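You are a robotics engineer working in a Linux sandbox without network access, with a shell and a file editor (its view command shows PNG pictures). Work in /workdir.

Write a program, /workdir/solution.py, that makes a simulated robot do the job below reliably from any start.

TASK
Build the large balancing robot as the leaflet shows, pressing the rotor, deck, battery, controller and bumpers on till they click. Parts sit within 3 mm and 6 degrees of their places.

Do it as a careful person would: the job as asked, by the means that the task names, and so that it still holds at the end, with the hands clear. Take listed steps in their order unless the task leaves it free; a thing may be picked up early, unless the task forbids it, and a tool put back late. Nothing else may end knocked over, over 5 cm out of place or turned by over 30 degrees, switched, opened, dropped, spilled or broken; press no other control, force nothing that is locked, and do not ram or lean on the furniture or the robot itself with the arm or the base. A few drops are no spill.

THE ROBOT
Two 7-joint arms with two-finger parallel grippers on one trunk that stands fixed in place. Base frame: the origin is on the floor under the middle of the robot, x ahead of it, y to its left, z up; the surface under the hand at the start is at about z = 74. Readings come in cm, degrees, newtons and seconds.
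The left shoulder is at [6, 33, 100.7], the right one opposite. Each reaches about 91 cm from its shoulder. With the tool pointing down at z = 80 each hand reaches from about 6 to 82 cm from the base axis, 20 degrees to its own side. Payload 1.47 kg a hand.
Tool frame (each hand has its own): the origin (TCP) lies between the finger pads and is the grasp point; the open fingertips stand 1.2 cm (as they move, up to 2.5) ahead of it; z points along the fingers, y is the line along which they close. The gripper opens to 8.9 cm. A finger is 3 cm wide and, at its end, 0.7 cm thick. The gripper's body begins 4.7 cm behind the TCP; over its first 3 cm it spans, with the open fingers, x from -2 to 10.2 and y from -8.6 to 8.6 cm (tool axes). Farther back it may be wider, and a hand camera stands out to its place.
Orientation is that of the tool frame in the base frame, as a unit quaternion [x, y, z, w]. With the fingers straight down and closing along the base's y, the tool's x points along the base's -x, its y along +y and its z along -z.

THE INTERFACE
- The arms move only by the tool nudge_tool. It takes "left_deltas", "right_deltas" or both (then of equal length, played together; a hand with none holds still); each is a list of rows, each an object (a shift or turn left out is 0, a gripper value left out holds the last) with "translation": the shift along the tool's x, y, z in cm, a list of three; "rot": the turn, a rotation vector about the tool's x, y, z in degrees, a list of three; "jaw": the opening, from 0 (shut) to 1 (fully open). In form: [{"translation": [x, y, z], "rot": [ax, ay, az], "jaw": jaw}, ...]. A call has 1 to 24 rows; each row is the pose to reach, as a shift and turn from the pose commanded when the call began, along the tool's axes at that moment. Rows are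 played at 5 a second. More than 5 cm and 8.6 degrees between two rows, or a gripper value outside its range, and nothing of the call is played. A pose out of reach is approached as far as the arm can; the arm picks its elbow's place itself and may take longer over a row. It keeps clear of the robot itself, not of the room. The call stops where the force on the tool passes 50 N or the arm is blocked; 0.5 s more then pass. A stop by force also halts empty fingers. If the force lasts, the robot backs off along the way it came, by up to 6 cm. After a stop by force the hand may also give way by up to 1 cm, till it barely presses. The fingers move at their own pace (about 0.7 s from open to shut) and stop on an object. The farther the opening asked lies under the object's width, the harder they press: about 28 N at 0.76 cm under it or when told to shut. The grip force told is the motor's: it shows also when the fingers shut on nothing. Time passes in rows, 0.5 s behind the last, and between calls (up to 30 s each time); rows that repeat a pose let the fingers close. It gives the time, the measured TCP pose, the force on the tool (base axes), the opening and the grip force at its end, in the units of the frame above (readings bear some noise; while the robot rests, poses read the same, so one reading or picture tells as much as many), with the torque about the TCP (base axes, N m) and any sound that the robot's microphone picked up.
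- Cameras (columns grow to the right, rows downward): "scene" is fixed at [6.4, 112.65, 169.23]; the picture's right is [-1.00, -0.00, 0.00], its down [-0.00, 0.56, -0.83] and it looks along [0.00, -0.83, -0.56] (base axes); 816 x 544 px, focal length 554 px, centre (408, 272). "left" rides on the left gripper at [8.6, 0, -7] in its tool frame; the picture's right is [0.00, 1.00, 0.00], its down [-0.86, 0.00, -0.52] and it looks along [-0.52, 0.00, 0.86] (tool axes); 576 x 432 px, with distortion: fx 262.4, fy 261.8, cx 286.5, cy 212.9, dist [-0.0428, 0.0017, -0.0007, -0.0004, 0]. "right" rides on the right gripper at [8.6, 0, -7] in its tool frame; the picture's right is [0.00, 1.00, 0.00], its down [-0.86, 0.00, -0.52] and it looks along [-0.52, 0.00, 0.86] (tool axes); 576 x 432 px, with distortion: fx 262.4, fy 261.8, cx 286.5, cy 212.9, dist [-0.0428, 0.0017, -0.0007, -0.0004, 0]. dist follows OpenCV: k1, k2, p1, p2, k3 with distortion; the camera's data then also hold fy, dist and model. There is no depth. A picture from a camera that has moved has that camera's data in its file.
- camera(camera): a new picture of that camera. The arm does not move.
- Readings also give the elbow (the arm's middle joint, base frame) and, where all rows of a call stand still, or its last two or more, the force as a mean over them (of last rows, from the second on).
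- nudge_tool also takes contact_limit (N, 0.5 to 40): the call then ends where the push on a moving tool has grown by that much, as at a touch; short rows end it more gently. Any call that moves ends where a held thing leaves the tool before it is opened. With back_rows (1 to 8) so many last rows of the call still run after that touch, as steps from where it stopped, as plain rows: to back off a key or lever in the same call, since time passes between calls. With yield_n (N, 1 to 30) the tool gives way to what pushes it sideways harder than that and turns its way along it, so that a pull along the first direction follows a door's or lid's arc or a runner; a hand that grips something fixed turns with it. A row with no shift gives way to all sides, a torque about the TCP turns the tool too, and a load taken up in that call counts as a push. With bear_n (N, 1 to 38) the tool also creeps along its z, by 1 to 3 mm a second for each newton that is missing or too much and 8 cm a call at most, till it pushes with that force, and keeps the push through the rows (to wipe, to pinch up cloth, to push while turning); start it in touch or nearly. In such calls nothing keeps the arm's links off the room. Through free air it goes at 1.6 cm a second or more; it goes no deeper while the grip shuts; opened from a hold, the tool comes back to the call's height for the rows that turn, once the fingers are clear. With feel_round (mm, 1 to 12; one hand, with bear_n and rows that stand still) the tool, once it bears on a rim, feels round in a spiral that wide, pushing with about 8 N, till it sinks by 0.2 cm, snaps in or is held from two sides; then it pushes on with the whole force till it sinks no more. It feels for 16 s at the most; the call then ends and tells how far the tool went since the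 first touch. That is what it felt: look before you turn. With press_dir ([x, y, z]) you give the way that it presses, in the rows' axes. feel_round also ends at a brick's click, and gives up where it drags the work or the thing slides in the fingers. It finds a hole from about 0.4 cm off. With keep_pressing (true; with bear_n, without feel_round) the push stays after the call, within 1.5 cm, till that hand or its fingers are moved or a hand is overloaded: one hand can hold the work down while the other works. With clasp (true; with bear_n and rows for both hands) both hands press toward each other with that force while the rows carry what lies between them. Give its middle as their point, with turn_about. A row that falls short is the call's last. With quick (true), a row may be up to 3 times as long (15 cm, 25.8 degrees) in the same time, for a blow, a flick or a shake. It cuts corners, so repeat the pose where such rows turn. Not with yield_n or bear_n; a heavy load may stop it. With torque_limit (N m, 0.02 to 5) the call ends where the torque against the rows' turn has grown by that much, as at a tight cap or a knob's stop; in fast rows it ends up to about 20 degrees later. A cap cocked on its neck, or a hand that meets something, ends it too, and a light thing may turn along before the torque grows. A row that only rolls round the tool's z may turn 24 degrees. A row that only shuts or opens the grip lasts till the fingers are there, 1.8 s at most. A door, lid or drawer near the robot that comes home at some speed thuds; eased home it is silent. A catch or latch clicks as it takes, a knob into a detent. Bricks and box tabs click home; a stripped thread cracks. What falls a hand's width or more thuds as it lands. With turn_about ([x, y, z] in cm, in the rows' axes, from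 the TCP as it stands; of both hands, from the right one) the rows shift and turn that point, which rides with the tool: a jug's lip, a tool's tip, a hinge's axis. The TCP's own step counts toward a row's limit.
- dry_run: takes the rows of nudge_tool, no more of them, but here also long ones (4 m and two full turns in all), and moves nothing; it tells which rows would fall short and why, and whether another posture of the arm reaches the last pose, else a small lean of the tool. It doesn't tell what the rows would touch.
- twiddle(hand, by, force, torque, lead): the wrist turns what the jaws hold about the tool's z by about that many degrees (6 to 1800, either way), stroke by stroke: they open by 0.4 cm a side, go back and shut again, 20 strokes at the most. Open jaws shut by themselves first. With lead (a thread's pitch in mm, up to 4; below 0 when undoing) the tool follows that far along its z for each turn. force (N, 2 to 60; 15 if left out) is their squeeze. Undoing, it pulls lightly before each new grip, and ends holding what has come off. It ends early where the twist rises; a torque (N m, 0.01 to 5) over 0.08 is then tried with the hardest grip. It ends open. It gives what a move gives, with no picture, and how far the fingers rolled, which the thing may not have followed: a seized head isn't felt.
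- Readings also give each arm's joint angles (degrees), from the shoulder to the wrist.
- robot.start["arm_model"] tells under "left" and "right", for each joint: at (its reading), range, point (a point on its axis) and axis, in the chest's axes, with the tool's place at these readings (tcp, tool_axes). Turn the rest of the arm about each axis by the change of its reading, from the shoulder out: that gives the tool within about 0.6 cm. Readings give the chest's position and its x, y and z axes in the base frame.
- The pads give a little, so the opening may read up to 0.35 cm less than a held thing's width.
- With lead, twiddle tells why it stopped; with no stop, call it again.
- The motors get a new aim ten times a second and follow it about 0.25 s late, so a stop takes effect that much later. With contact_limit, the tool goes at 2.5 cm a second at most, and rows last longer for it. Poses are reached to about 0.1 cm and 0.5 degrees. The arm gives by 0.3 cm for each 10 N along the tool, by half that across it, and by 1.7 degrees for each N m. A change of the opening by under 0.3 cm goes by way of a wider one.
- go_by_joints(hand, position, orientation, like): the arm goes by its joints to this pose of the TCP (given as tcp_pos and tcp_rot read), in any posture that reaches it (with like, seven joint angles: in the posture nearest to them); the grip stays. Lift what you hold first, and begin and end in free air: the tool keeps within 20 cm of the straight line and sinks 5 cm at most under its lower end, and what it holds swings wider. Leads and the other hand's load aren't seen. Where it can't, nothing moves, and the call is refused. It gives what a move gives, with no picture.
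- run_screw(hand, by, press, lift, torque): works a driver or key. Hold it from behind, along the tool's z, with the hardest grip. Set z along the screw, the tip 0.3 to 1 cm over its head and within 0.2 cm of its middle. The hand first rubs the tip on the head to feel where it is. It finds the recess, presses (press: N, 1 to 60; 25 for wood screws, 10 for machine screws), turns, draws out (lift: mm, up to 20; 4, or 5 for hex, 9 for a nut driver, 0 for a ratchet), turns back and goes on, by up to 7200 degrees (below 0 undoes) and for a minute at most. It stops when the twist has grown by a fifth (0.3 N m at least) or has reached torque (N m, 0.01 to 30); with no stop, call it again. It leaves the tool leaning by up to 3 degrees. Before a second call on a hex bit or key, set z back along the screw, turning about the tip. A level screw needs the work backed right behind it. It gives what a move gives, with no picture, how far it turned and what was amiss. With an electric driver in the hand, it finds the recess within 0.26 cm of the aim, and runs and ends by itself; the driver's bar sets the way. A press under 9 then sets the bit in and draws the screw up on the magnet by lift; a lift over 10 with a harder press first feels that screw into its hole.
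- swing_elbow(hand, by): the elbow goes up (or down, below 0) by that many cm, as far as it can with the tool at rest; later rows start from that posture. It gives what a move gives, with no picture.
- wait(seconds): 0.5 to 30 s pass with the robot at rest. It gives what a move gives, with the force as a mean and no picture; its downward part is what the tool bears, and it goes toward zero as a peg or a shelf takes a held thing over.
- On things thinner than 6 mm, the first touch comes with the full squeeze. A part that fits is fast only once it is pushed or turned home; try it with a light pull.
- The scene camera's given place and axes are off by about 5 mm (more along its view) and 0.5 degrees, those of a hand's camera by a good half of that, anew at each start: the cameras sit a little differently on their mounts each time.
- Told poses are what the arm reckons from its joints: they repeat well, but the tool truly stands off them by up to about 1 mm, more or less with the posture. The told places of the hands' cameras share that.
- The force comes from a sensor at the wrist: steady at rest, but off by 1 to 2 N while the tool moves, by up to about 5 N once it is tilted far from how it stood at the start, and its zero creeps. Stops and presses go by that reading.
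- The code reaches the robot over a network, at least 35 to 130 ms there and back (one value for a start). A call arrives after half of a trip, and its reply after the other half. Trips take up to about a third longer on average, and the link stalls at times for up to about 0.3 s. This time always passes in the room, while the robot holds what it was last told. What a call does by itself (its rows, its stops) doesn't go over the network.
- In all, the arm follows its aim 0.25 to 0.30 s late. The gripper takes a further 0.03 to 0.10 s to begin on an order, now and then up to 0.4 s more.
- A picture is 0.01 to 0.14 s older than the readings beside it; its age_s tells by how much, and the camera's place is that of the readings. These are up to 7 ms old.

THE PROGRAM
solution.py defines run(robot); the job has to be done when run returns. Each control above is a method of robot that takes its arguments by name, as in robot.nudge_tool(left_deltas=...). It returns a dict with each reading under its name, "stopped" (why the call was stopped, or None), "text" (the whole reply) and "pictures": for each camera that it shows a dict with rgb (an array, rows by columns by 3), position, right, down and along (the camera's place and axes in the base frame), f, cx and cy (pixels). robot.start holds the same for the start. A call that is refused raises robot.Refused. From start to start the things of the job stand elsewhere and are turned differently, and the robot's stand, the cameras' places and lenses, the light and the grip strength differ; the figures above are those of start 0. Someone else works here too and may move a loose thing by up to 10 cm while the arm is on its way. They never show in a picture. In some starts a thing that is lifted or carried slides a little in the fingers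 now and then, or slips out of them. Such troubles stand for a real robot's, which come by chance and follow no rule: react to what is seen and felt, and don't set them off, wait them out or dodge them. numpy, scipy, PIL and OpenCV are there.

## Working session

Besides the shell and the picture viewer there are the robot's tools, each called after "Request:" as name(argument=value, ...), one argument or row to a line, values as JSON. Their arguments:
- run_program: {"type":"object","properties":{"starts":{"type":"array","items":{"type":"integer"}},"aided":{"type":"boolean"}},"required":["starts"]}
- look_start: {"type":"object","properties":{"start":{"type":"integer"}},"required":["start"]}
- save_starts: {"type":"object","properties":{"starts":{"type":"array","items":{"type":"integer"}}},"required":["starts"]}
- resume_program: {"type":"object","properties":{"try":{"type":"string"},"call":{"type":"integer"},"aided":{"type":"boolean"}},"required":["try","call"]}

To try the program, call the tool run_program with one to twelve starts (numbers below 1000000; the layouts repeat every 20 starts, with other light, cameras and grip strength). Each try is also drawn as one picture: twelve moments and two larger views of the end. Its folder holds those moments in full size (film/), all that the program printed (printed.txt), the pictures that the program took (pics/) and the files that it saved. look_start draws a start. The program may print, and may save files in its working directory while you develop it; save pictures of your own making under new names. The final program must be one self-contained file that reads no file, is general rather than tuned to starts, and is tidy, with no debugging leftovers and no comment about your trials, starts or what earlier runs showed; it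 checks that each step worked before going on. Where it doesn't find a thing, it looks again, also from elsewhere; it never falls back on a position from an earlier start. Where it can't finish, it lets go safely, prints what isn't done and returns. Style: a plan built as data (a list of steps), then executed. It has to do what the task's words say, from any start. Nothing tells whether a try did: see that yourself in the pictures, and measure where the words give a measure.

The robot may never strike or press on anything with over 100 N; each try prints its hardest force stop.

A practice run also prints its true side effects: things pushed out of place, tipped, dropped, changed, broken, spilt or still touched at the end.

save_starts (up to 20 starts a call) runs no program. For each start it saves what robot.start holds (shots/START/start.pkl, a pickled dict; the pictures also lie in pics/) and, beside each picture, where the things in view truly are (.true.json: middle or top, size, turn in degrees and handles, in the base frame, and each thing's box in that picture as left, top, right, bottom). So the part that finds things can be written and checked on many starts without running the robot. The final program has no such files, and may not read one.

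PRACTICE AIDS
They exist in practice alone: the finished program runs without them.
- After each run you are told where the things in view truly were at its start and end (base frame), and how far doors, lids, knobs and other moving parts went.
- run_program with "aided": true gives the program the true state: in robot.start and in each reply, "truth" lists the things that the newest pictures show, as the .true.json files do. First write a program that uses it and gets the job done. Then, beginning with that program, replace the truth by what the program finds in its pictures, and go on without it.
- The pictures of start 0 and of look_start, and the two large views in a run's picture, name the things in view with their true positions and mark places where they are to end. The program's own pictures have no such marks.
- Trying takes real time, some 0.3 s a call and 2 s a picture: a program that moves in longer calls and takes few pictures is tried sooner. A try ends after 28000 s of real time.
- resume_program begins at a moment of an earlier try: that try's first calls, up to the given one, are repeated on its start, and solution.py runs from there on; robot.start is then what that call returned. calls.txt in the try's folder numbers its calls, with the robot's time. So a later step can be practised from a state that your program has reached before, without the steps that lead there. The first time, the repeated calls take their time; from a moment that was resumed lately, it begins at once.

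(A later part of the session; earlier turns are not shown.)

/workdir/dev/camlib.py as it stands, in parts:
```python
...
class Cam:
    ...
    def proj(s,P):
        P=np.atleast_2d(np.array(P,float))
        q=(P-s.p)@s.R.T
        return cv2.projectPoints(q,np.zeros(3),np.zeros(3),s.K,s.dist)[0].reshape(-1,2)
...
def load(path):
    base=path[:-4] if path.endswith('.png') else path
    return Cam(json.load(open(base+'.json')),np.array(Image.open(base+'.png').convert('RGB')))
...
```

```bash
cd /workdir/dev && python3 - <<'EOF'
from camlib import *
import glob
fs=sorted(glob.glob('../runs/005_start0/pics/*left.png'))[1:]
print(fs)
def rect(f,S=30):
    c=load(f)
    xs=np.arange(-12,12,1/S); zs=np.arange(18,-4,-1/S)
    X,Z=np.meshgrid(xs,zs)
    P=np.c_[45-X.ravel(),np.full(X.size,-12.),105+Z.ravel()]
    uv=c.proj(P).reshape(*X.shape,2).astype(np.float32)
    im=cv2.remap(c.rgb,uv[...,0],uv[...,1],cv2.INTER_CUBIC)
    im=(255*(im/255.)**0.6).astype(np.uint8)
    for x in range(-12,12,2):
        cv2.line(im,((x+12)*S,0),((x+12)*S,12),(255,255,0),1); cv2.putText(im,str(x),((x+12)*S,24),0,0.4,(255,0,0))
        for z in range(-4,18,1): cv2.circle(im,((x+12)*S,(18-z)*S),1,(255,0,0),-1)
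    for z in range(-4,18,2): cv2.putText(im,str(z),(0,(18-z)*S),0,0.4,(255,0,0))
    return im
ims=[rect(fs[i],27) for i in (0,1,3,4,6,9)]
Image.fromarray(np.vstack([np.hstack(ims[:3]),np.hstack(ims[3:])])).save('../v/m.png')
EOF
```

```text
['../runs/005_start0/pics/006_left.png', '../runs/005_start0/pics/011_left.png', '../runs/005_start0/pics/014_left.png', '../runs/005_start0/pics/017_left.png', '../runs/005_start0/pics/021_left.png', '../runs/005_start0/pics/024_left.png', '../runs/005_start0/pics/027_left.png', '../runs/005_start0/pics/032_left.png', '../runs/005_start0/pics/036_left.png', '../runs/005_start0/pics/042_left.png']
```

View /workdir/v/m.png

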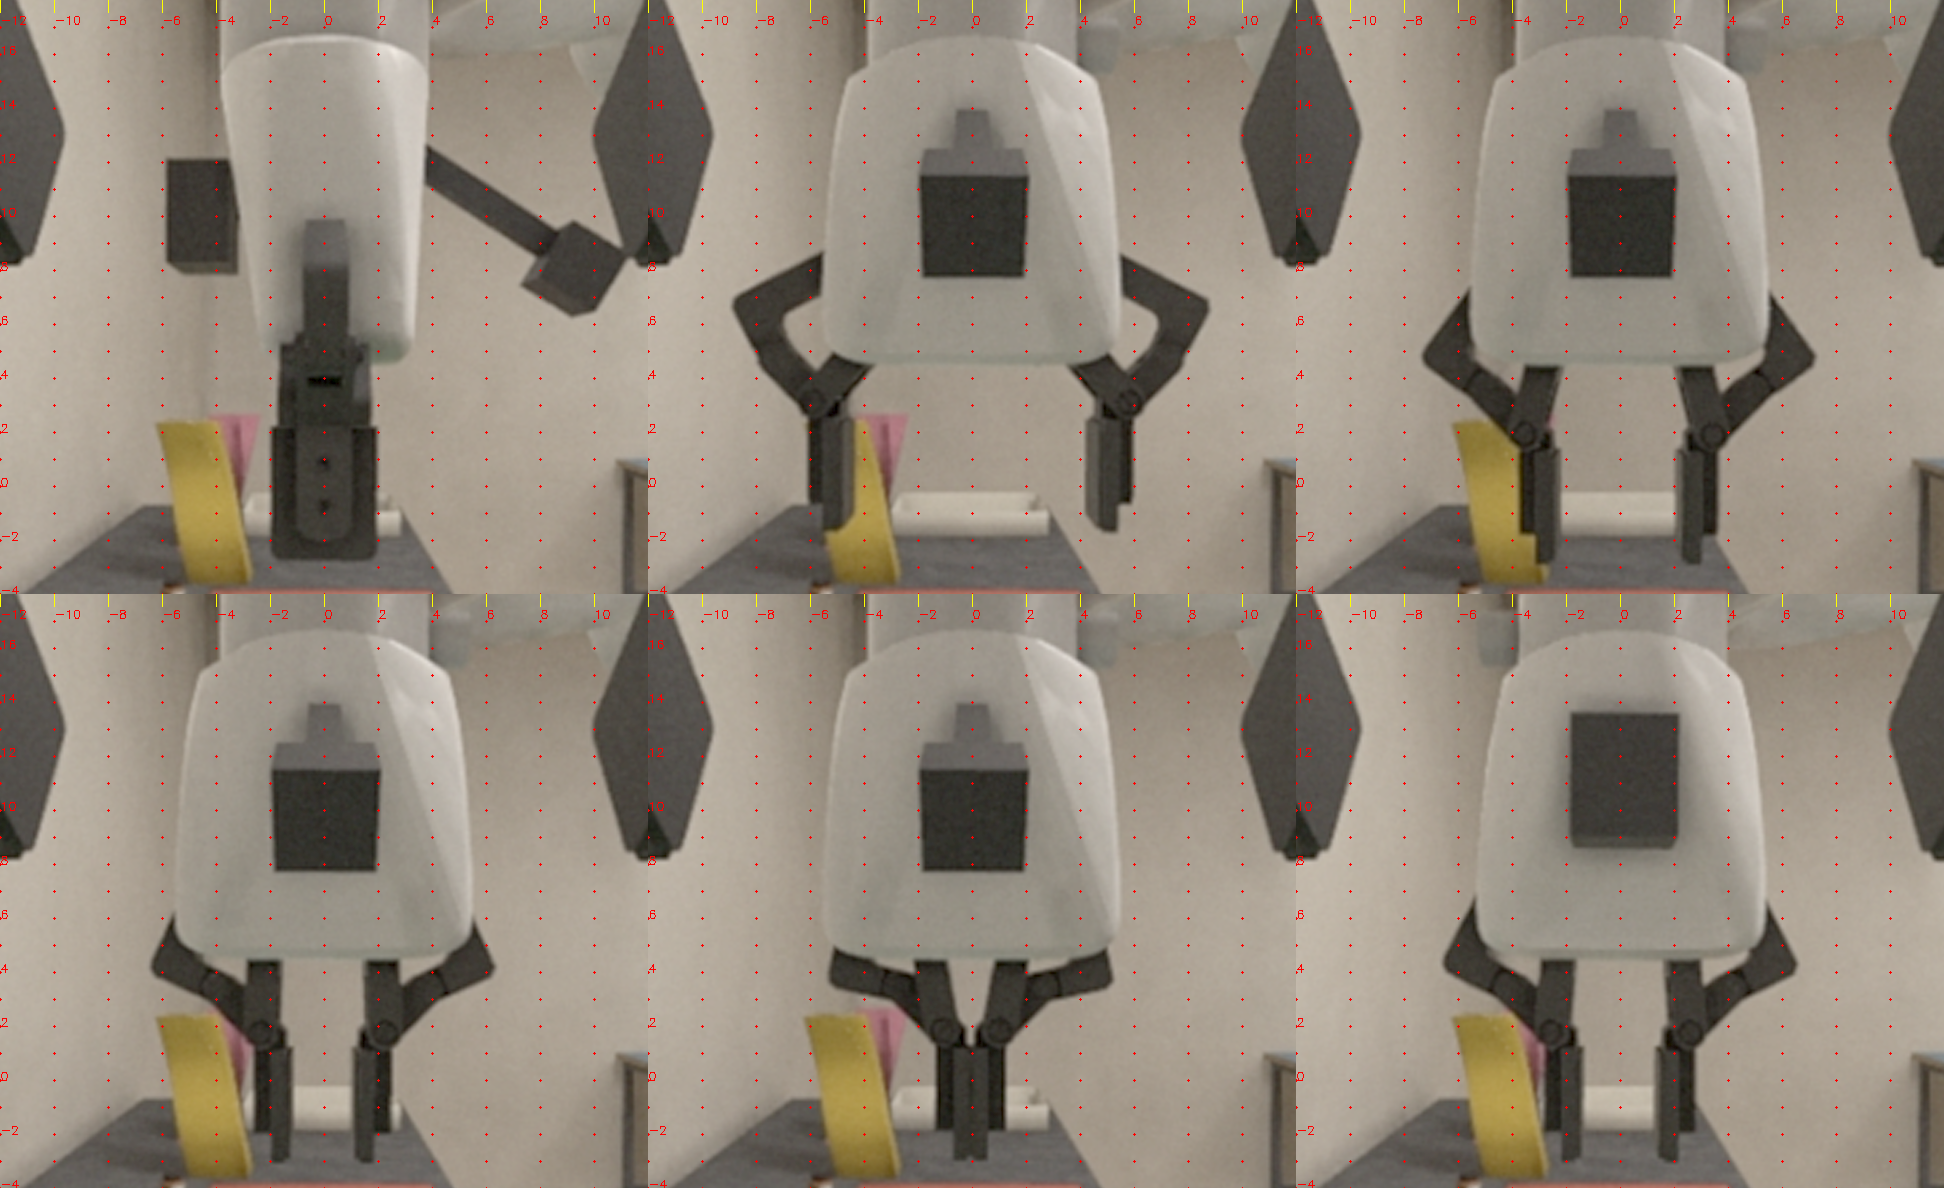

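```bash
cd /workdir
cd dev && cat > ortho.py <<'EOF'
from camlib import *
def ortho(c,o,ex,ey,xr,yr,S,gam=0.7,grid=1):
    o,ex,ey=map(lambda a:np.array(a,float),(o,ex,ey))
    xs=np.arange(xr[0],xr[1],1/S); ys=np.arange(yr[1],yr[0],-1/S)
    X,Y=np.meshgrid(xs,ys)
    P=o+X.reshape(-1,1)*ex+Y.reshape(-1,1)*ey
    uv=c.proj(P).reshape(*X.shape,2).astype(np.float32)
    im=cv2.remap(c.rgb,uv[...,0],uv[...,1],cv2.INTER_CUBIC)
    im=(255*(im/255.)**gam).astype(np.uint8)
    for x in np.arange(np.ceil(xr[0]),xr[1],grid):
        cv2.putText(im,'%g'%x,(int((x-xr[0])*S),12),0,0.4,(255,255,0))
        for y in np.arange(np.ceil(yr[0]),yr[1],grid): cv2.circle(im,(int(round((x-xr[0])*S)),int(round((yr[1]-y)*S))),1,(255,0,255),-1)
    for y in np.arange(np.ceil(yr[0]),yr[1],grid): cv2.putText(im,'%g'%y,(0,int((yr[1]-y)*S)),0,0.4,(255,255,0))
    return im
def flat(c,x,y,z,yaw,r,S):
    a=np.radians(yaw); return ortho(c,[x,y,z],[np.cos(a),np.sin(a),0],[-np.sin(a),np.cos(a),0],(-r,r),(-r,r),S)
EOF
python3 - <<'EOF'
from ortho import *
import pickle
from scipy.spatial.transform import Rotation as Rot
for h in ('left','right'):
  A=[]
  for s in range(20):
    d=pickle.load(open(f'../shots/{s}/start.pkl','rb'))
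    R=Rot.from_quat(d[h+'_tcp_rot']).as_matrix(); c=d['pictures'][h]
    A.append(np.r_[R.T@(c['position']-np.array(d[h+'_tcp_pos'])),R.T@c['along'],R.T@c['right']])
  print(np.round(np.mean(A,0),4),np.round(np.std(A,0),4))
P='../runs/004_start0/pics/'
ims=[flat(load(P+'004_left'),53.2,5.8,75.4,-97,8,40),flat(load(P+'060_right'),51.8,-17.3,74.3,-178,8,40),flat(load(P+'036_right'),30.6,-22,74.4,-85,5,64)]
a=np.radians(-65)
ims+=[flat(load(P+'043_right'),34.7,-30.5,75.0,-156,2.5,128),flat(load(P+'031_right'),35.2,-8,74.4,114,4,80),ortho(load(P+'025_left'),[39.2,33.2,81.2],[np.cos(a),np.sin(a),0],[0,0,1],(-8,8),(-8,8),40)]
Image.fromarray(np.vstack([np.hstack(ims[:3]),np.hstack(ims[3:])])).save('../v/m.png')
EOF
```

```text
[ 8.6436e+00  2.3000e-03 -7.1155e+00 -5.1720e-01 -1.0000e-04  8.5590e-01
 -0.0000e+00  1.0000e+00  1.0000e-04] [0.0951 0.0744 0.0195 0.0011 0.0009 0.0006 0.001  0.     0.0009]
[ 8.6281e+00  2.8000e-03 -6.9122e+00 -5.1720e-01 -4.0000e-04  8.5590e-01
 -1.0000e-04  1.0000e+00  4.0000e-04] [0.0223 0.0186 0.0237 0.001  0.001  0.0006 0.0012 0.     0.0008]
```

View /workdir/v/m.png

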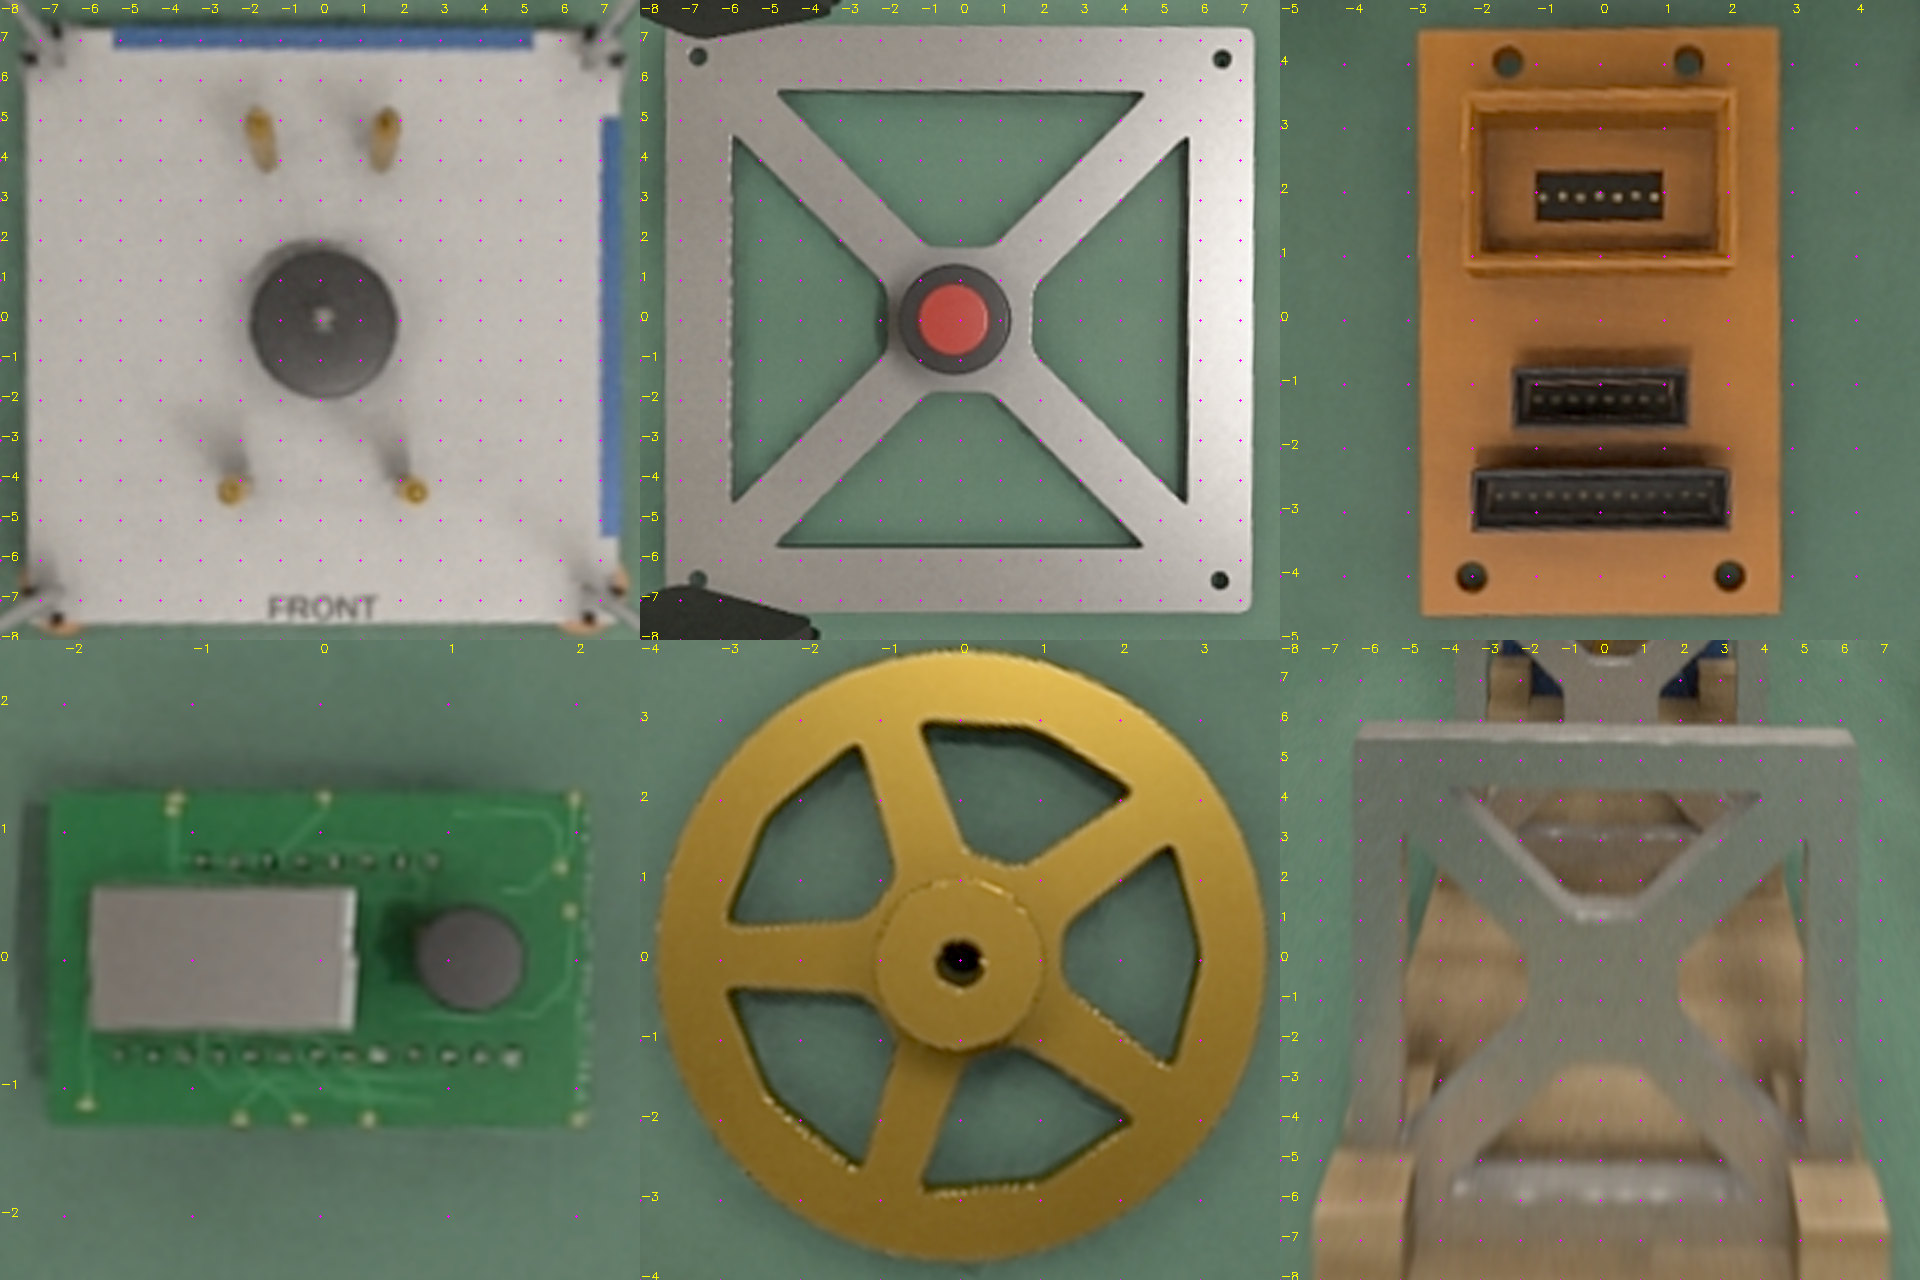

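```bash
mkdir -p /workdir/src && cd /workdir/src && cat > a_geom.py <<'EOF'
"""Builds the large balancing robot as its leaflet shows.

Every part is found and measured with the hand cameras, by fitting a model of it to the edges in
the pictures. The job is the list PLAN; each step is picked, aligned, pushed home and checked.
Lengths are in cm, angles in degrees and forces in newtons.
"""
import itertools
from dataclasses import dataclass, field

import cv2
import numpy as np
from scipy.ndimage import gaussian_filter1d
from scipy.spatial.transform import Rotation

TABLE_Z = 74.0
EPS = 1e-9


# ---------------------------------------------------------------- poses

def pose(x=0.0, y=0.0, z=0.0, yaw=0.0, pitch=0.0, roll=0.0):
    T = np.eye(4)
    T[:3, :3] = Rotation.from_euler('ZYX', [yaw, pitch, roll], degrees=True).as_matrix()
    T[:3, 3] = x, y, z
    return T


def twist(v):
    """The pose of a shift v[:3] and a rotation vector v[3:] (degrees)."""
    T = np.eye(4)
    T[:3, :3] = Rotation.from_rotvec(v[3:], degrees=True).as_matrix()
    T[:3, 3] = v[:3]
    return T


def untwist(T):
    return np.r_[T[:3, 3], Rotation.from_matrix(T[:3, :3]).as_rotvec(degrees=True)]


def inv(T):
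    out = np.eye(4)
    out[:3, :3] = T[:3, :3].T
    out[:3, 3] = -T[:3, :3].T @ T[:3, 3]
    return out


def apply(T, points):
    return np.asarray(points, float) @ T[:3, :3].T + T[:3, 3]


def yaw_of(T):
    return float(np.degrees(np.arctan2(T[1, 0], T[0, 0])))


def wrap(angle, period=360.0):
    return (angle + period / 2) % period - period / 2


def raised(T, dz):
    return pose(z=dz) @ T


def unit(v):
    return v / (np.linalg.norm(v, axis=-1, keepdims=True) + EPS)


# ---------------------------------------------------------------- solids

COLOURS = {
    'table': (75, 112, 88), 'white': (185, 182, 178), 'grey': (130, 126, 124),
    'steel': (125, 125, 120), 'black': (38, 38, 38), 'brass': (140, 100, 25),
    'orange': (175, 100, 35), 'blue': (35, 65, 125), 'board': (28, 92, 45),
    'wood': (150, 112, 70), 'red': (170, 48, 38), 'paper': (185, 178, 162), 'unsure': (0, 0, 0),
}
COLOUR_ID = {name: i for i, name in enumerate(COLOURS)}
PALETTE = np.array(list(COLOURS.values()), float)


class Solid:
    """A convex prism: an anticlockwise outline drawn up from z0 to z1, then moved by `frame`."""

    def __init__(self, outline, z0, z1, colour, frame=np.eye(4)):
        outline = np.asarray(outline, float)
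        low = np.c_[outline, np.full(len(outline), z0)]
        high = np.c_[outline, np.full(len(outline), z1)]
        along = np.roll(low, -1, 0) - low
        normals = np.r_[unit(np.cross(along, [0, 0, 1])), [[0, 0, -1], [0, 0, 1]]]
        self.normals = normals @ frame[:3, :3].T
        self.offsets = np.sum(self.normals * apply(frame, np.r_[low, low[:1], high[:1]]), 1)
        low, high = apply(frame, low), apply(frame, high)
        self.edges = [*zip(low, np.roll(low, -1, 0)), *zip(high, np.roll(high, -1, 0)),
                      *zip(low, high)]
        self.corners = np.r_[low, high]
        self.centre = self.corners.mean(0)
        self.radius = np.linalg.norm(self.corners - self.centre, axis=1).max()
        self.colour = COLOUR_ID[colour]

    def hit(self, origin, rays):
        """How far along each ray the solid is met (inf where it is missed)."""
        slope = rays @ self.normals.T
        gap = self.offsets - self.normals @ origin
        t = gap / np.where(np.abs(slope) < EPS, EPS, slope)
        enter = np.where(slope < 0, t, -np.inf).max(1)
        leave = np.where(slope >= 0, t, np.inf).min(1)
        return np.where((enter < leave) & (enter > 0), enter, np.inf)

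    def distance(self, points):
        """A lower bound of each point's distance from the solid."""
        return (points @ self.normals.T - self.offsets).max(1)


def box(x, y, size_x, size_y, z0, z1, colour, frame=np.eye(4)):
    corners = np.array([[-1, -1], [1, -1], [1, 1], [-1, 1]]) * [size_x / 2, size_y / 2]
    return Solid(corners + [x, y], z0, z1, colour, frame)


def disc(x, y, diameter, z0, z1, colour, frame=np.eye(4)):
    sides = 10 if diameter < 1 else 20 if diameter < 4 else 36
    angles = np.arange(sides) * 2 * np.pi / sides
    radius = diameter / (1 + np.cos(np.pi / sides))
    return Solid(radius * np.c_[np.cos(angles), np.sin(angles)] + [x, y], z0, z1, colour, frame)


class Shape:
    """A union of solids, with points spread along their edges."""

    def __init__(self, solids, spacing=0.15):
        self.solids = solids
        points, tangents = [], []
        for a, b in itertools.chain(*(solid.edges for solid in solids)):
            count = int(round(np.linalg.norm(b - a) / spacing))
            points += [a + (b - a) * (k + 0.5) / count for k in range(count)]
            tangents += [unit(b - a)] * count
        self.points, self.tangents = np.array(points), np.array(tangents)
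        self.spacing = spacing
        self.corners = np.concatenate([solid.corners for solid in solids])
        self.centres = np.array([solid.centre for solid in solids])
        self.radii = np.array([solid.radius for solid in solids])


@dataclass(eq=False)
class Thing:
    kind: str
    shape: Shape
    pose: np.ndarray


def cast(things, origin, rays):
    """Distance and colour of what each unit ray meets first; the table lies behind all."""
    depth = np.full(len(rays), np.inf)
    colour = np.full(len(rays), COLOUR_ID['table'])
    for thing in things:
        start, local = apply(inv(thing.pose), origin), rays @ thing.pose[:3, :3]
        towards = thing.shape.centres - start
        squared = np.sum(towards ** 2, 1) - thing.shape.radii ** 2
        near = local @ towards.T > np.where(squared > 0, np.sqrt(np.abs(squared)), -np.inf)
        for k in np.flatnonzero(near.any(0)):
            solid, rows = thing.shape.solids[k], np.flatnonzero(near[:, k])
            t = solid.hit(start, local[rows])
            closer = t < depth[rows]
            depth[rows[closer]], colour[rows[closer]] = t[closer], solid.colour
    return depth, colour

EOF
cat > c_vision.py <<'EOF'

# ---------------------------------------------------------------- pictures and model fitting

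CAMERA_MOUNT = pose(8.6, 0, -7) @ pose(pitch=-31.14) @ pose(yaw=90)


def balanced(rgb):
    """The picture with brightness and colour cast taken out, judged by the green table."""
    image = rgb.astype(np.float32)
    pixels = cv2.resize(image, None, fx=0.25, fy=0.25, interpolation=cv2.INTER_AREA).reshape(-1, 3)
    r, g, b = pixels.T
    green = (g > 1.15 * r) & (g > 0.98 * b) & (g > 45)
    if green.sum() < 200:
        return image
    return image * (PALETTE[COLOUR_ID['table']] / np.median(pixels[green], 0)).astype(np.float32)


class View:
    """A hand camera's picture. `mount` corrects where the camera is told to be."""

    def __init__(self, picture, mount, fingers=None):
        self.image = balanced(picture['rgb'])
        u, _, vt = np.linalg.svd(np.array([picture[k] for k in ('right', 'down', 'along')], float).T)
        self.told = np.eye(4)
        self.told[:3, :3], self.told[:3, 3] = u @ vt, picture['position']
        self.pose = self.told @ mount
        self.focal = np.array([picture['f'], picture['fy']])
        self.middle = np.array([picture['cx'], picture['cy']])
        self.dist = np.array(picture['dist'], float)
        self.fingers = fingers

    def project(self, points):
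        """Pixels of points in the base frame; far outside for what the lens cannot see."""
        local = apply(inv(self.pose), points)
        x, y = (local[:, :2] / np.maximum(local[:, 2:], 0.5)).T
        k1, k2, p1, p2 = self.dist[:4]
        r2 = x * x + y * y
        gain = 1 + k1 * r2 + k2 * r2 * r2
        bent = np.c_[x * gain + 2 * p1 * x * y + p2 * (r2 + 2 * x * x),
                     y * gain + p1 * (r2 + 2 * y * y) + 2 * p2 * x * y]
        return np.where(((local[:, 2] > 0.5) & (r2 < 4))[:, None], bent * self.focal + self.middle, -99)

    def inside(self, pixels, margin=0):
        height, width = self.image.shape[:2]
        return np.all((pixels >= margin) & (pixels <= [width - 1 - margin, height - 1 - margin]), -1)

    def sample(self, pixels, image=None):
        return cv2.remap(self.image if image is None else image, pixels.astype(np.float32), None,
                         cv2.INTER_LINEAR, borderMode=cv2.BORDER_REPLICATE)

    def occluders(self, scene):
        if self.fingers is None:
            return list(scene)
        return [*scene, Thing('hand', self.fingers, self.pose @ inv(CAMERA_MOUNT))]


def colour_axes():
    """For each pair of colours, the weights on R, G and B that tell them apart despite shading."""
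    axes = np.zeros((len(PALETTE), len(PALETTE), 3))
    for (i, a), (j, b) in itertools.permutations(enumerate(PALETTE), 2):
        spread = 8.0 ** 2 * np.eye(3) + 0.15 ** 2 * (np.outer(a, a) + np.outer(b, b))
        weights = np.linalg.solve(spread, b - a)
        axes[i, j] = weights / (weights @ (b - a))
    return axes


COLOUR_AXES = colour_axes()


class Edges:
    """The edges of a thing that a view should show: where its colour meets another."""

    def __init__(self, view, thing, scene):
        self.view, self.thing = view, thing
        eye = view.pose[:3, 3]
        points = apply(thing.pose, thing.shape.points)
        keep = np.flatnonzero(view.inside(view.project(points), 6))
        self.local = np.zeros((0, 3))
        if not len(keep):
            return
        pixel = np.median(np.linalg.norm(points[keep] - eye, axis=1)) / view.focal[0]
        keep = keep[::max(1, int(2.5 * pixel / thing.shape.spacing))]
        depth = np.linalg.norm(points[keep] - eye, axis=1)
        rays = (points[keep] - eye) / depth[:, None]
        across = np.cross(thing.shape.tangents[keep] @ thing.pose[:3, :3].T, rays)
        things = view.occluders([thing, *(other for other in scene if other is not thing)])
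        rows = np.flatnonzero((cast(things, eye, rays)[0] > depth - 0.04)
                              & (np.linalg.norm(across, axis=1) > 0.15))
        across = unit(across[rows]) / view.focal[0]
        beside = np.concatenate([unit(rays[rows] + k * across) for k in (-1.6, -0.1, 0.1, 1.6)])
        far_a, a, b, far_b = cast(things, eye, beside)[1].reshape(4, -1)
        good = (a != b) & (a == far_a) & (b == far_b) & (np.maximum(a, b) != COLOUR_ID['unsure'])
        self.local = thing.shape.points[keep[rows[good]]]
        self.tangents = thing.shape.tangents[keep[rows[good]]]
        self.colours = a[good], b[good]

    def __len__(self):
        return len(self.local)

    def measure(self, reach):
        """Looks up to `reach` pixels to either side of each edge point for the edge.

        Gives the points, how many pixels each moves across its edge per cm of shift, the pixels
        by which the edge was found off, and how clear it was (0 to 1).
        """
        view, T = self.view, self.thing.pose
        points, tangents = apply(T, self.local), self.tangents @ T[:3, :3].T
        pixels = view.project(points)
        jacobian = np.stack([view.project(points + d) - pixels for d in 0.01 * np.eye(3)], 2) * 100
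        along = unit(np.einsum('nij,nj->ni', jacobian, tangents))
        normal = np.c_[-along[:, 1], along[:, 0]]
        across = np.einsum('nij,nj->ni', jacobian, np.cross(tangents, points - view.pose[:3, 3]))
        normal *= np.sign(np.sum(normal * across, 1))[:, None]
        steps = np.arange(-reach - 3, reach + 3.1, 0.5)
        lines = pixels[:, None] + steps[None, :, None] * normal[:, None]
        profile = sum(view.sample(lines + k * along[:, None]) for k in (-1, 0, 1)) / 3
        signal = np.einsum('nsc,nc->ns', profile, COLOUR_AXES[self.colours])
        slope = 2 * gaussian_filter1d(signal, 1.6, axis=1, order=1, mode='nearest')
        left, mid, right = slope[:, 5:-7], slope[:, 6:-6], slope[:, 7:-5]
        merit = np.where((mid >= left) & (mid > right), np.minimum(mid, 0.2), 0)
        merit = merit * (1 - 0.5 * (steps[6:-6] / reach) ** 2)
        rows, best = np.arange(len(points)), merit.argmax(1)
        left, mid, right = left[rows, best], mid[rows, best], right[rows, best]
        bend = np.minimum(left - 2 * mid + right, -EPS)
        offset = steps[6 + best] + np.clip(0.25 * (left - right) / bend, -0.5, 0.5)
        clear = np.clip((mid - 0.04) / 0.1, 0, 1) * (merit[rows, best] > 0) * view.inside(pixels, 2)
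        return points, np.einsum('ni,nij->nj', normal, jacobian), offset, clear

    def found(self):
        """How many of the edge points the picture bears out."""
        if not len(self):
            return 0.0
        _, _, offset, clear = self.measure(3)
        return float(np.sum((clear > 0.2) * np.exp(-(offset / 1.2) ** 2)))


def twist_columns(frame, points, gradient):
    """Pixels that edge points move per cm and degree of a twist in `frame`."""
    turn = np.radians(np.cross(points - frame[:3, 3], gradient))
    return np.c_[gradient @ frame[:3, :3], turn @ frame[:3, :3]]


def robust_solve(A, offset, clear, sigma, drift, scale):
    """The step that best explains the offsets, given how far each unknown may drift in all."""
    step = np.zeros(len(sigma))
    for width in (2 * scale, scale, scale, scale, scale):
        weight = clear / (1 + ((offset - A @ step) / width) ** 2) ** 2
        H = A.T @ (A * weight[:, None]) + np.diag(sigma ** -2.0)
        step = np.linalg.solve(H, A.T @ (weight * offset) - drift / sigma ** 2)
    return step


def fit(thing, views, scene, sigma, reaches=(8, 4, 2, 2), about=np.eye(4)):
    """Moves the thing to where the views show it, and gives the share of its edges that fit.

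    `sigma` is how far it may be off along and about each axis of `about`, a frame in its own.
    """
    sigma, start = np.asarray(sigma, float), thing.pose @ about
    for reach in reaches:
        seen = [edges for edges in (Edges(view, thing, scene) for view in views) if len(edges)]
        if sum(map(len, seen)) < 8:
            return 0.0
        for _ in range(2):
            points, gradient, offset, clear = map(np.concatenate, zip(*(e.measure(reach) for e in seen)))
            frame = thing.pose @ about
            step = robust_solve(twist_columns(frame, points, gradient), offset, clear, sigma,
                                untwist(inv(start) @ frame), 0.5 * reach)
            thing.pose = frame @ twist(step) @ inv(about)
    return sum(edges.found() for edges in seen) / sum(map(len, seen))


def calibrate(views, things, scene, mount, reaches=(6, 4, 3, 2, 2)):
    """Fits how the camera sits on its hand, together with the things that lie on the table."""
    sigma = np.array([0.3] * 3 + [0.3] * 3 + [2, 2, 0.01, 0.02, 0.02, 5] * len(things)
                     + [0.01] * 3 * len(views))
    first_slip = 6 + 6 * len(things)
    slips = np.zeros((len(views), 3))
    starts = [thing.pose for thing in things]
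    for reach in reaches:
        blocks = []
        for (v, view), (k, thing) in itertools.product(enumerate(views), enumerate(things)):
            edges = Edges(view, thing, scene)
            if len(edges):
                points, gradient, offset, clear = edges.measure(reach)
                A = np.zeros((len(points), len(sigma)))
                A[:, :6] = -twist_columns(view.pose, points, gradient)
                A[:, 6 + 6 * k:12 + 6 * k] = twist_columns(thing.pose, points, gradient)
                A[:, first_slip + 3 * v:first_slip + 3 * v + 3] = -gradient
                blocks.append((A, offset, clear))
        drift = np.concatenate([untwist(mount), *(untwist(inv(start) @ thing.pose)
                                                  for start, thing in zip(starts, things)), *slips])
        step = robust_solve(*map(np.concatenate, zip(*blocks)), sigma, drift, 0.5 * reach)
        mount = mount @ twist(step[:6])
        slips += step[first_slip:].reshape(-1, 3)
        for k, thing in enumerate(things):
            thing.pose = thing.pose @ twist(step[6 + 6 * k:12 + 6 * k])
        for view, slip in zip(views, slips):
            view.pose = pose(*slip) @ view.told @ mount
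    return mount

EOF
cat > b_models.py <<'EOF'

# ---------------------------------------------------------------- the parts

SIDE = 14.6
ROD_AT = 6.5
CORNERS = [(-ROD_AT, -ROD_AT), (ROD_AT, -ROD_AT), (ROD_AT, ROD_AT), (-ROD_AT, ROD_AT)]
STANDOFFS = [(-1.4, 4.05), (1.4, 4.05), (-2.0, -4.05), (2.0, -4.05)]
FLOOR_TOP = 1.7
POST_LENGTH = 12.1
UPRIGHT = pose(z=POST_LENGTH / 2, roll=90)


def crossed_frame(side, bar, brace, hub, z0, z1, colour, frame=np.eye(4)):
    """A square frame with two diagonal braces and a square hub."""
    bars = [box(0, (side - bar) / 2, side, bar, z0, z1, colour, frame @ pose(yaw=yaw))
            for yaw in (0, 90, 180, 270)]
    braces = [box(0, 0, (side - bar) * 2 ** 0.5, brace, z0, z1, colour, frame @ pose(yaw=yaw))
              for yaw in (45, -45)]
    return bars + braces + [box(0, 0, hub, hub, z0, z1, colour, frame)]


def walls(x, y, size_x, size_y, thickness, z0, z1, colour):
    return [solid for s in (-0.5, 0.5) for solid in (
        box(x + s * (size_x - thickness), y, thickness, size_y, z0, z1, colour),
        box(x, y + s * (size_y - thickness), size_x, thickness, z0, z1, colour))]


def floor_solids():
    solids = [box(0, 0, SIDE, SIDE, 1.4, FLOOR_TOP, 'white'),
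              box(0, 7.05, 10.4, 0.5, 1.69, 1.71, 'blue'), box(7.05, 0, 0.5, 10.4, 1.69, 1.71, 'blue'),
              disc(0, 0, 3.5, FLOOR_TOP, 2.9, 'black'), disc(0, 0, 0.4, 2.9, 4.2, 'unsure')]
    for x, y in CORNERS:
        solids += [disc(x, y, 2.2, 0, 1.4, 'orange'), disc(x, y, 0.5, FLOOR_TOP, 15.0, 'unsure'),
                   box(x, y, 1.7, 1.7, 1.69, 1.72, 'unsure')]
    return solids + [disc(x, y, 0.6, FLOOR_TOP, 5.0, 'brass') for x, y in STANDOFFS]


def deck_solids():
    return [box(0, 0, 5.6, 9.1, 0, 0.4, 'orange'), *walls(0, 2.0, 3.9, 2.5, 0.2, 0.4, 1.6, 'orange'),
            box(0, 2.0, 2.0, 0.75, 0.39, 0.42, 'black'), box(0, -1.25, 2.55, 0.85, 0.4, 1.2, 'black'),
            box(0, -2.75, 3.85, 0.85, 0.4, 1.2, 'black')]


def controller_solids():
    return [box(0, 0, 4.2, 2.6, 0.9, 1.06, 'board'), box(0, 0.75, 2.1, 0.45, 0, 0.9, 'black'),
            box(0, -0.75, 3.4, 0.45, 0, 0.9, 'black'), box(-0.8, 0, 2.0, 1.1, 1.06, 1.3, 'grey'),
            disc(1.1, 0, 0.8, 1.06, 2.1, 'black')]


def post_solids():
    return [box(0, 0, 0.8, 0.8, 0, POST_LENGTH, 'black')] + [
        box(x, y, 0.6, 0.6, 0, POST_LENGTH, 'black') for x in (-0.5, 0.5) for y in (-0.5, 0.5)]


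def face_solids(colour):
    return crossed_frame(POST_LENGTH, 1.3, 1.6, 3.6, -0.15, 0.15, colour, UPRIGHT)


SHAPES = {
    'floor': Shape(floor_solids()),
    'rotor': Shape([disc(0, 0, 7.6, 0, 0.4, 'brass'), disc(0, 0, 2.0, 0.4, 1.5, 'brass'),
                    disc(0, 0, 0.55, 1.49, 1.51, 'black')]),
    'deck': Shape(deck_solids()),
    'battery': Shape([box(0, 0, 3.4, 2.0, 0, 6.4, 'black')]),
    'controller': Shape(controller_solids(), 0.1),
    'post': Shape(post_solids()),
    'drive face': Shape(face_solids('blue') + [disc(0, 0, 7.6, 1.1, 1.5, 'brass', UPRIGHT),
                                               disc(0, 0, 3.5, 0.15, 1.1, 'black', UPRIGHT)]),
    'plain face': Shape(face_solids('steel')),
    'top': Shape(crossed_frame(SIDE, 1.6, 1.6, 3.6, 0, 0.3, 'grey')
                 + [disc(0, 0, 2.4, 0.3, 1.7, 'black'), disc(0, 0, 1.5, 1.7, 1.9, 'red')]),
    'bumper': Shape([disc(0, 0, 2.2, 0, 1.0, 'grey'), disc(0, 0, 1.9, 1.0, 1.3, 'grey'),
                     disc(0, 0, 1.2, 1.3, 1.4, 'grey')], 0.1),
    'post rack': Shape([box(0, 0, 4.0, 18.4, 0, 1.4, 'wood')]),
    'face rack': Shape([box(0, 0, 13.0, 22.4, 0, 1.2, 'wood')]),
}


def hand_shape(width, margin=0.12):
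    """The fingers and the gripper's body in the tool frame, at this opening."""
    tip = tip_reach(width)
    solids = [box(0.6, 0, 5.6, 10.6, -9, -4.55, 'unsure')]
    for side in (-1, 1):
        solids += [box(0, side * (width / 2 + 0.3), 3 + 2 * margin, 0.6 + 2 * margin, tip - 3.7, tip + margin, 'unsure'),
                   box(0, side * (width / 2 + 0.7), 2.6, 1.5, tip - 5, tip - 0.8, 'unsure'),
                   box(0, side * (width / 4 + 3.2), 3.0, 6.4, -5, tip - 3.4, 'unsure')]
    return Shape(solids, 2.0)


def tip_reach(width):
    """How far the fingertips stand ahead of the TCP: the fingers swing on 5.5 cm links."""
    return float(np.sqrt(5.5 ** 2 - (width / 2 - 0.94) ** 2) - 3.0)

EOF
cd .. && cat > dev/dv.py <<'EOF'
import sys,glob,json,os,pickle,time
import numpy as np, cv2
from PIL import Image
_src=''.join(open(f).read() for f in sorted(glob.glob('/workdir/src/[a-y]_*.py')))
exec(compile(_src,'src','exec'),globals())
np.set_printoptions(precision=3,suppress=True,linewidth=200)
def pic(path):
    d=json.load(open(path+'.json')); d['rgb']=np.array(Image.open(path+'.png').convert('RGB')); return d
def thing(kind,x,y,yaw,z=0): return Thing(kind,SHAPES[kind],pose(x,y,TABLE_Z+z,yaw))
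def overlay(view,things,scene,S=4,pad=15,box_=None,wire=False,size=None):
    E=[Edges(view,t,scene) for t in things]; E=[e for e in E if len(e)]
    allp=np.concatenate([view.project(apply(t.pose,t.shape.corners)) for t in things])
    allp=allp[allp[:,0]>-98]
    x0,y0=np.maximum(allp.min(0)-pad,0).astype(int); x1,y1=np.minimum(allp.max(0)+pad,[576,432]).astype(int)
    if box_: x0,y0,x1,y1=box_
    if size: S=size/max(x1-x0,y1-y0,1)
    im=np.clip(255*(np.clip(view.image[y0:y1,x0:x1],0,None)/230.)**0.8,0,255).astype(np.uint8)
    im=cv2.resize(im,None,fx=S,fy=S,interpolation=cv2.INTER_CUBIC)
    f=lambda p:tuple(np.round(((p-[x0,y0]+0.5)*S-0.5)*16).astype(int).tolist())
    if wire:
        for t in things:
            P=apply(t.pose,t.shape.points); eye=view.pose[:3,3]; d=np.linalg.norm(P-eye,axis=1)
            vis=cast(view.occluders(list({id(q):q for q in [t,*scene]}.values())),eye,(P-eye)/d[:,None])[0]>d-0.04
            for p in view.project(P[vis]): cv2.circle(im,f(p),10,(0,255,255),-1,cv2.LINE_AA,4)
    for e in E:
        P,g,o,c=e.measure(3)
        for p,oo,cc in zip(view.project(P),o,c):
            cv2.circle(im,f(p),16,(255,0,255) if cc>0.2 and abs(oo)<0.7 else (255,255,0) if cc>0.2 else (255,0,0),-1,cv2.LINE_AA,4)
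    return im[::-1,::-1]
def sheet(ims,cols,out='/workdir/v/m.png'):
    w=max(i.shape[1] for i in ims);h=max(i.shape[0] for i in ims)
    M=np.zeros((h*((len(ims)+cols-1)//cols),w*cols,3),np.uint8)
    for k,im in enumerate(ims): M[k//cols*h:k//cols*h+im.shape[0],k%cols*w:k%cols*w+im.shape[1]]=im
    Image.fromarray(M).save(out)
def pp(T): 
    e=Rotation.from_matrix(T[:3,:3]).as_euler('ZYX',degrees=True)
    return '(%.2f %.2f %.2f | %.2f %.2f %.2f)'%(*T[:3,3],*e)
EOF
cat > dev/t1.py <<'EOF'
from dv import *
P='/workdir/runs/004_start0/pics/'
def scene0():
    a=np.radians(25); u=np.array([np.cos(a),np.sin(a)])
    S=dict(floor=thing('floor',53.2,5.8,-97),top=thing('top',51.8,-17.3,-178),rotor=thing('rotor',35.2,-8,114),deck=thing('deck',30.6,-22,-85),
     battery=thing('battery',52.5,-41.7,-174),controller=thing('controller',34.7,-30.5,-156),b1=thing('bumper',42.4,-29,0),b2=thing('bumper',39.5,-16.7,0),b3=thing('bumper',47.2,-41.4,0),
     prack=thing('post rack',49.9,18.3,-90),frack=thing('face rack',46.8,36.7,-65))
    for i in range(4):
        S['p%d'%i]=thing('post',43+4.6*i,18.3,-90,1.4)
        S['f%d'%i]=thing('plain face' if i<2 else 'drive face',*(np.array([46.8,36.7])+u*5.6*(i-1.5)),-65,1.2)
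    return S
if __name__=='__main__':
  H=hand_shape(8.88); out={}
  for h in ('left','right'):
    S=scene0(); sc=list(S.values())
    fs=sorted(glob.glob(P+f'*_{h}.png'))
    views={os.path.basename(f)[:3]:View(pic(f[:-4]),np.eye(4),H) for f in fs}
    t=time.time()
    m=calibrate(list(views.values()),[S[k] for k in ('floor','top','rotor','deck')],sc,np.eye(4))
    print(h,untwist(m),time.time()-t)
    for k in ('floor','top','rotor','deck'): print(k,pp(S[k].pose))
    print([np.round(v.pose[:3,3]-(v.told@m)[:3,3],2) for v in views.values()])
    for k in S:
        if k not in ('floor','top','rotor','deck'): 
            q=fit(S[k],list(views.values()),sc,[1,1,.01,.02,.02,5],(4,2)); print(k,pp(S[k].pose),round(q,2))
    out[h]=(views,S,sc)
  pickle.dump({h:({k:v.pose for k,v in o[0].items()},{k:t.pose for k,t in o[1].items()}) for h,o in out.items()},open('/workdir/v/cal0.pkl','wb'))
  V,S,sc=out['left']; V2,S2,sc2=out['right']
  ims=[overlay(V['008'],[S['floor']],sc,size=620,wire=True),overlay(V['025'],[S[k] for k in('frack','f0','f1','f2','f3')],sc,size=620),overlay(V['019'],[S[k] for k in('prack','p0','p1','p2','p3')],sc,size=620),
   overlay(V2['041'],[S2['deck']],sc2,size=620,wire=True),overlay(V2['046'],[S2['controller']],sc2,size=620,wire=True),overlay(V2['062'],[S2['top']],sc2,size=620,wire=True)]
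  sheet(ims,3)
EOF
cd dev && python3 t1.py
```

```text
left [ 0.178  0.369  0.184  0.315 -0.281 -0.32 ] 3.091693162918091
floor (53.26 5.74 73.98 | -96.70 0.00 -0.01)
top (51.95 -17.45 74.02 | -177.94 0.00 -0.02)
rotor (35.26 -8.11 74.01 | 111.11 -0.00 0.00)
deck (30.69 -22.14 74.00 | -84.22 0.00 0.00)
[array([-0.01,  0.01, -0.01]), array([ 0.02, -0.01, -0.01]), array([-0.01,  0.01,  0.  ]), array([-0.01,  0.02, -0.01]), array([-0.01, -0.  , -0.01]), array([ 0.01, -0.01,  0.01]), array([-0.01, -0.01,  0.  ]), array([ 0.01,  0.  , -0.  ]), array([ 0.02, -0.  ,  0.01]), array([-0.,  0., -0.]), array([0., 0., 0.])]
battery (52.60 -41.85 74.00 | -173.91 0.00 0.00) 0.98
controller (34.89 -30.63 74.00 | -157.89 0.00 -0.00) 0.72
b1 (42.52 -29.07 74.00 | -0.26 -0.00 0.00) 0.65
b2 (39.62 -16.73 74.00 | -1.51 -0.00 0.00) 0.7
b3 (47.20 -41.40 74.00 | 0.00 0.00 0.00) 0.0
prack (50.19 18.75 74.01 | -89.98 -0.00 -0.00) 0.4
frack (46.24 36.46 74.02 | -65.46 0.00 -0.00) 0.42
p0 (43.11 18.22 75.41 | -91.04 0.01 -0.01) 0.77
f0 (39.22 33.17 75.24 | -65.28 -0.00 -0.02) 0.48
p1 (47.73 18.23 75.41 | -88.93 0.01 -0.00) 0.79
f1 (44.33 35.54 75.23 | -65.42 0.00 0.01) 0.66
p2 (52.33 18.23 75.41 | -90.41 0.01 0.00) 0.81
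f2 (49.30 37.81 75.18 | -65.30 -0.00 0.04) 0.55
p3 (56.93 18.24 75.41 | -89.63 0.02 0.00) 0.78
f3 (54.39 40.16 75.17 | -65.64 -0.01 0.02) 0.63
right [-0.047  0.155  0.078  0.223  0.377 -0.07 ] 2.6491947174072266
floor (53.18 5.71 73.94 | -96.84 0.00 -0.01)
top (51.90 -17.28 74.03 | -178.06 0.02 -0.00)
rotor (35.24 -7.95 74.01 | 113.90 -0.01 -0.01)
deck (30.68 -21.95 74.00 | -84.64 0.00 -0.01)
[array([-0.01, -0.  , -0.  ]), array([ 0.01, -0.  ,  0.01]), array([-0.  ,  0.02,  0.01]), array([ 0.  , -0.01, -0.01]), array([ 0.  ,  0.04, -0.01]), array([ 0.  , -0.01,  0.01]), array([ 0.01, -0.01,  0.  ]), array([ 0.01,  0.01, -0.  ]), array([-0.  ,  0.  ,  0.01]), array([-0.  , -0.02,  0.  ]), array([-0.02,  0.  ,  0.  ]), array([0., 0., 0.]), array([-0.01, -0.03, -0.  ]), array([0.02, 0.01, 0.01])]
battery (52.60 -41.70 74.00 | -175.54 0.00 0.01) 0.62
controller (34.74 -30.48 74.01 | -156.26 0.00 -0.00) 0.49
b1 (42.49 -29.00 73.98 | -2.05 0.00 -0.00) 0.74
b2 (39.58 -16.62 73.99 | -2.16 0.00 -0.00) 0.74
b3 (47.31 -41.35 73.99 | 1.38 -0.00 0.00) 0.79
prack (50.24 17.86 74.00 | -90.09 -0.00 -0.00) 0.72
frack (46.80 36.70 74.00 | -65.00 0.00 0.00) 0.0
p0 (43.12 18.31 75.40 | -90.84 -0.00 0.00) 0.89
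f0 (39.19 33.15 75.20 | -65.00 0.00 0.00) 0.0
p1 (47.72 18.32 75.40 | -92.35 -0.00 0.00) 0.97
f1 (44.26 35.52 75.20 | -65.00 0.00 0.00) 0.0
p2 (52.34 18.37 75.40 | -92.97 -0.00 0.00) 0.99
f2 (49.34 37.88 75.20 | -65.00 0.00 0.00) 0.0
p3 (56.93 18.33 75.40 | -93.00 -0.00 0.00) 0.95
f3 (54.41 40.25 75.20 | -65.00 0.00 0.00) 0.0
```

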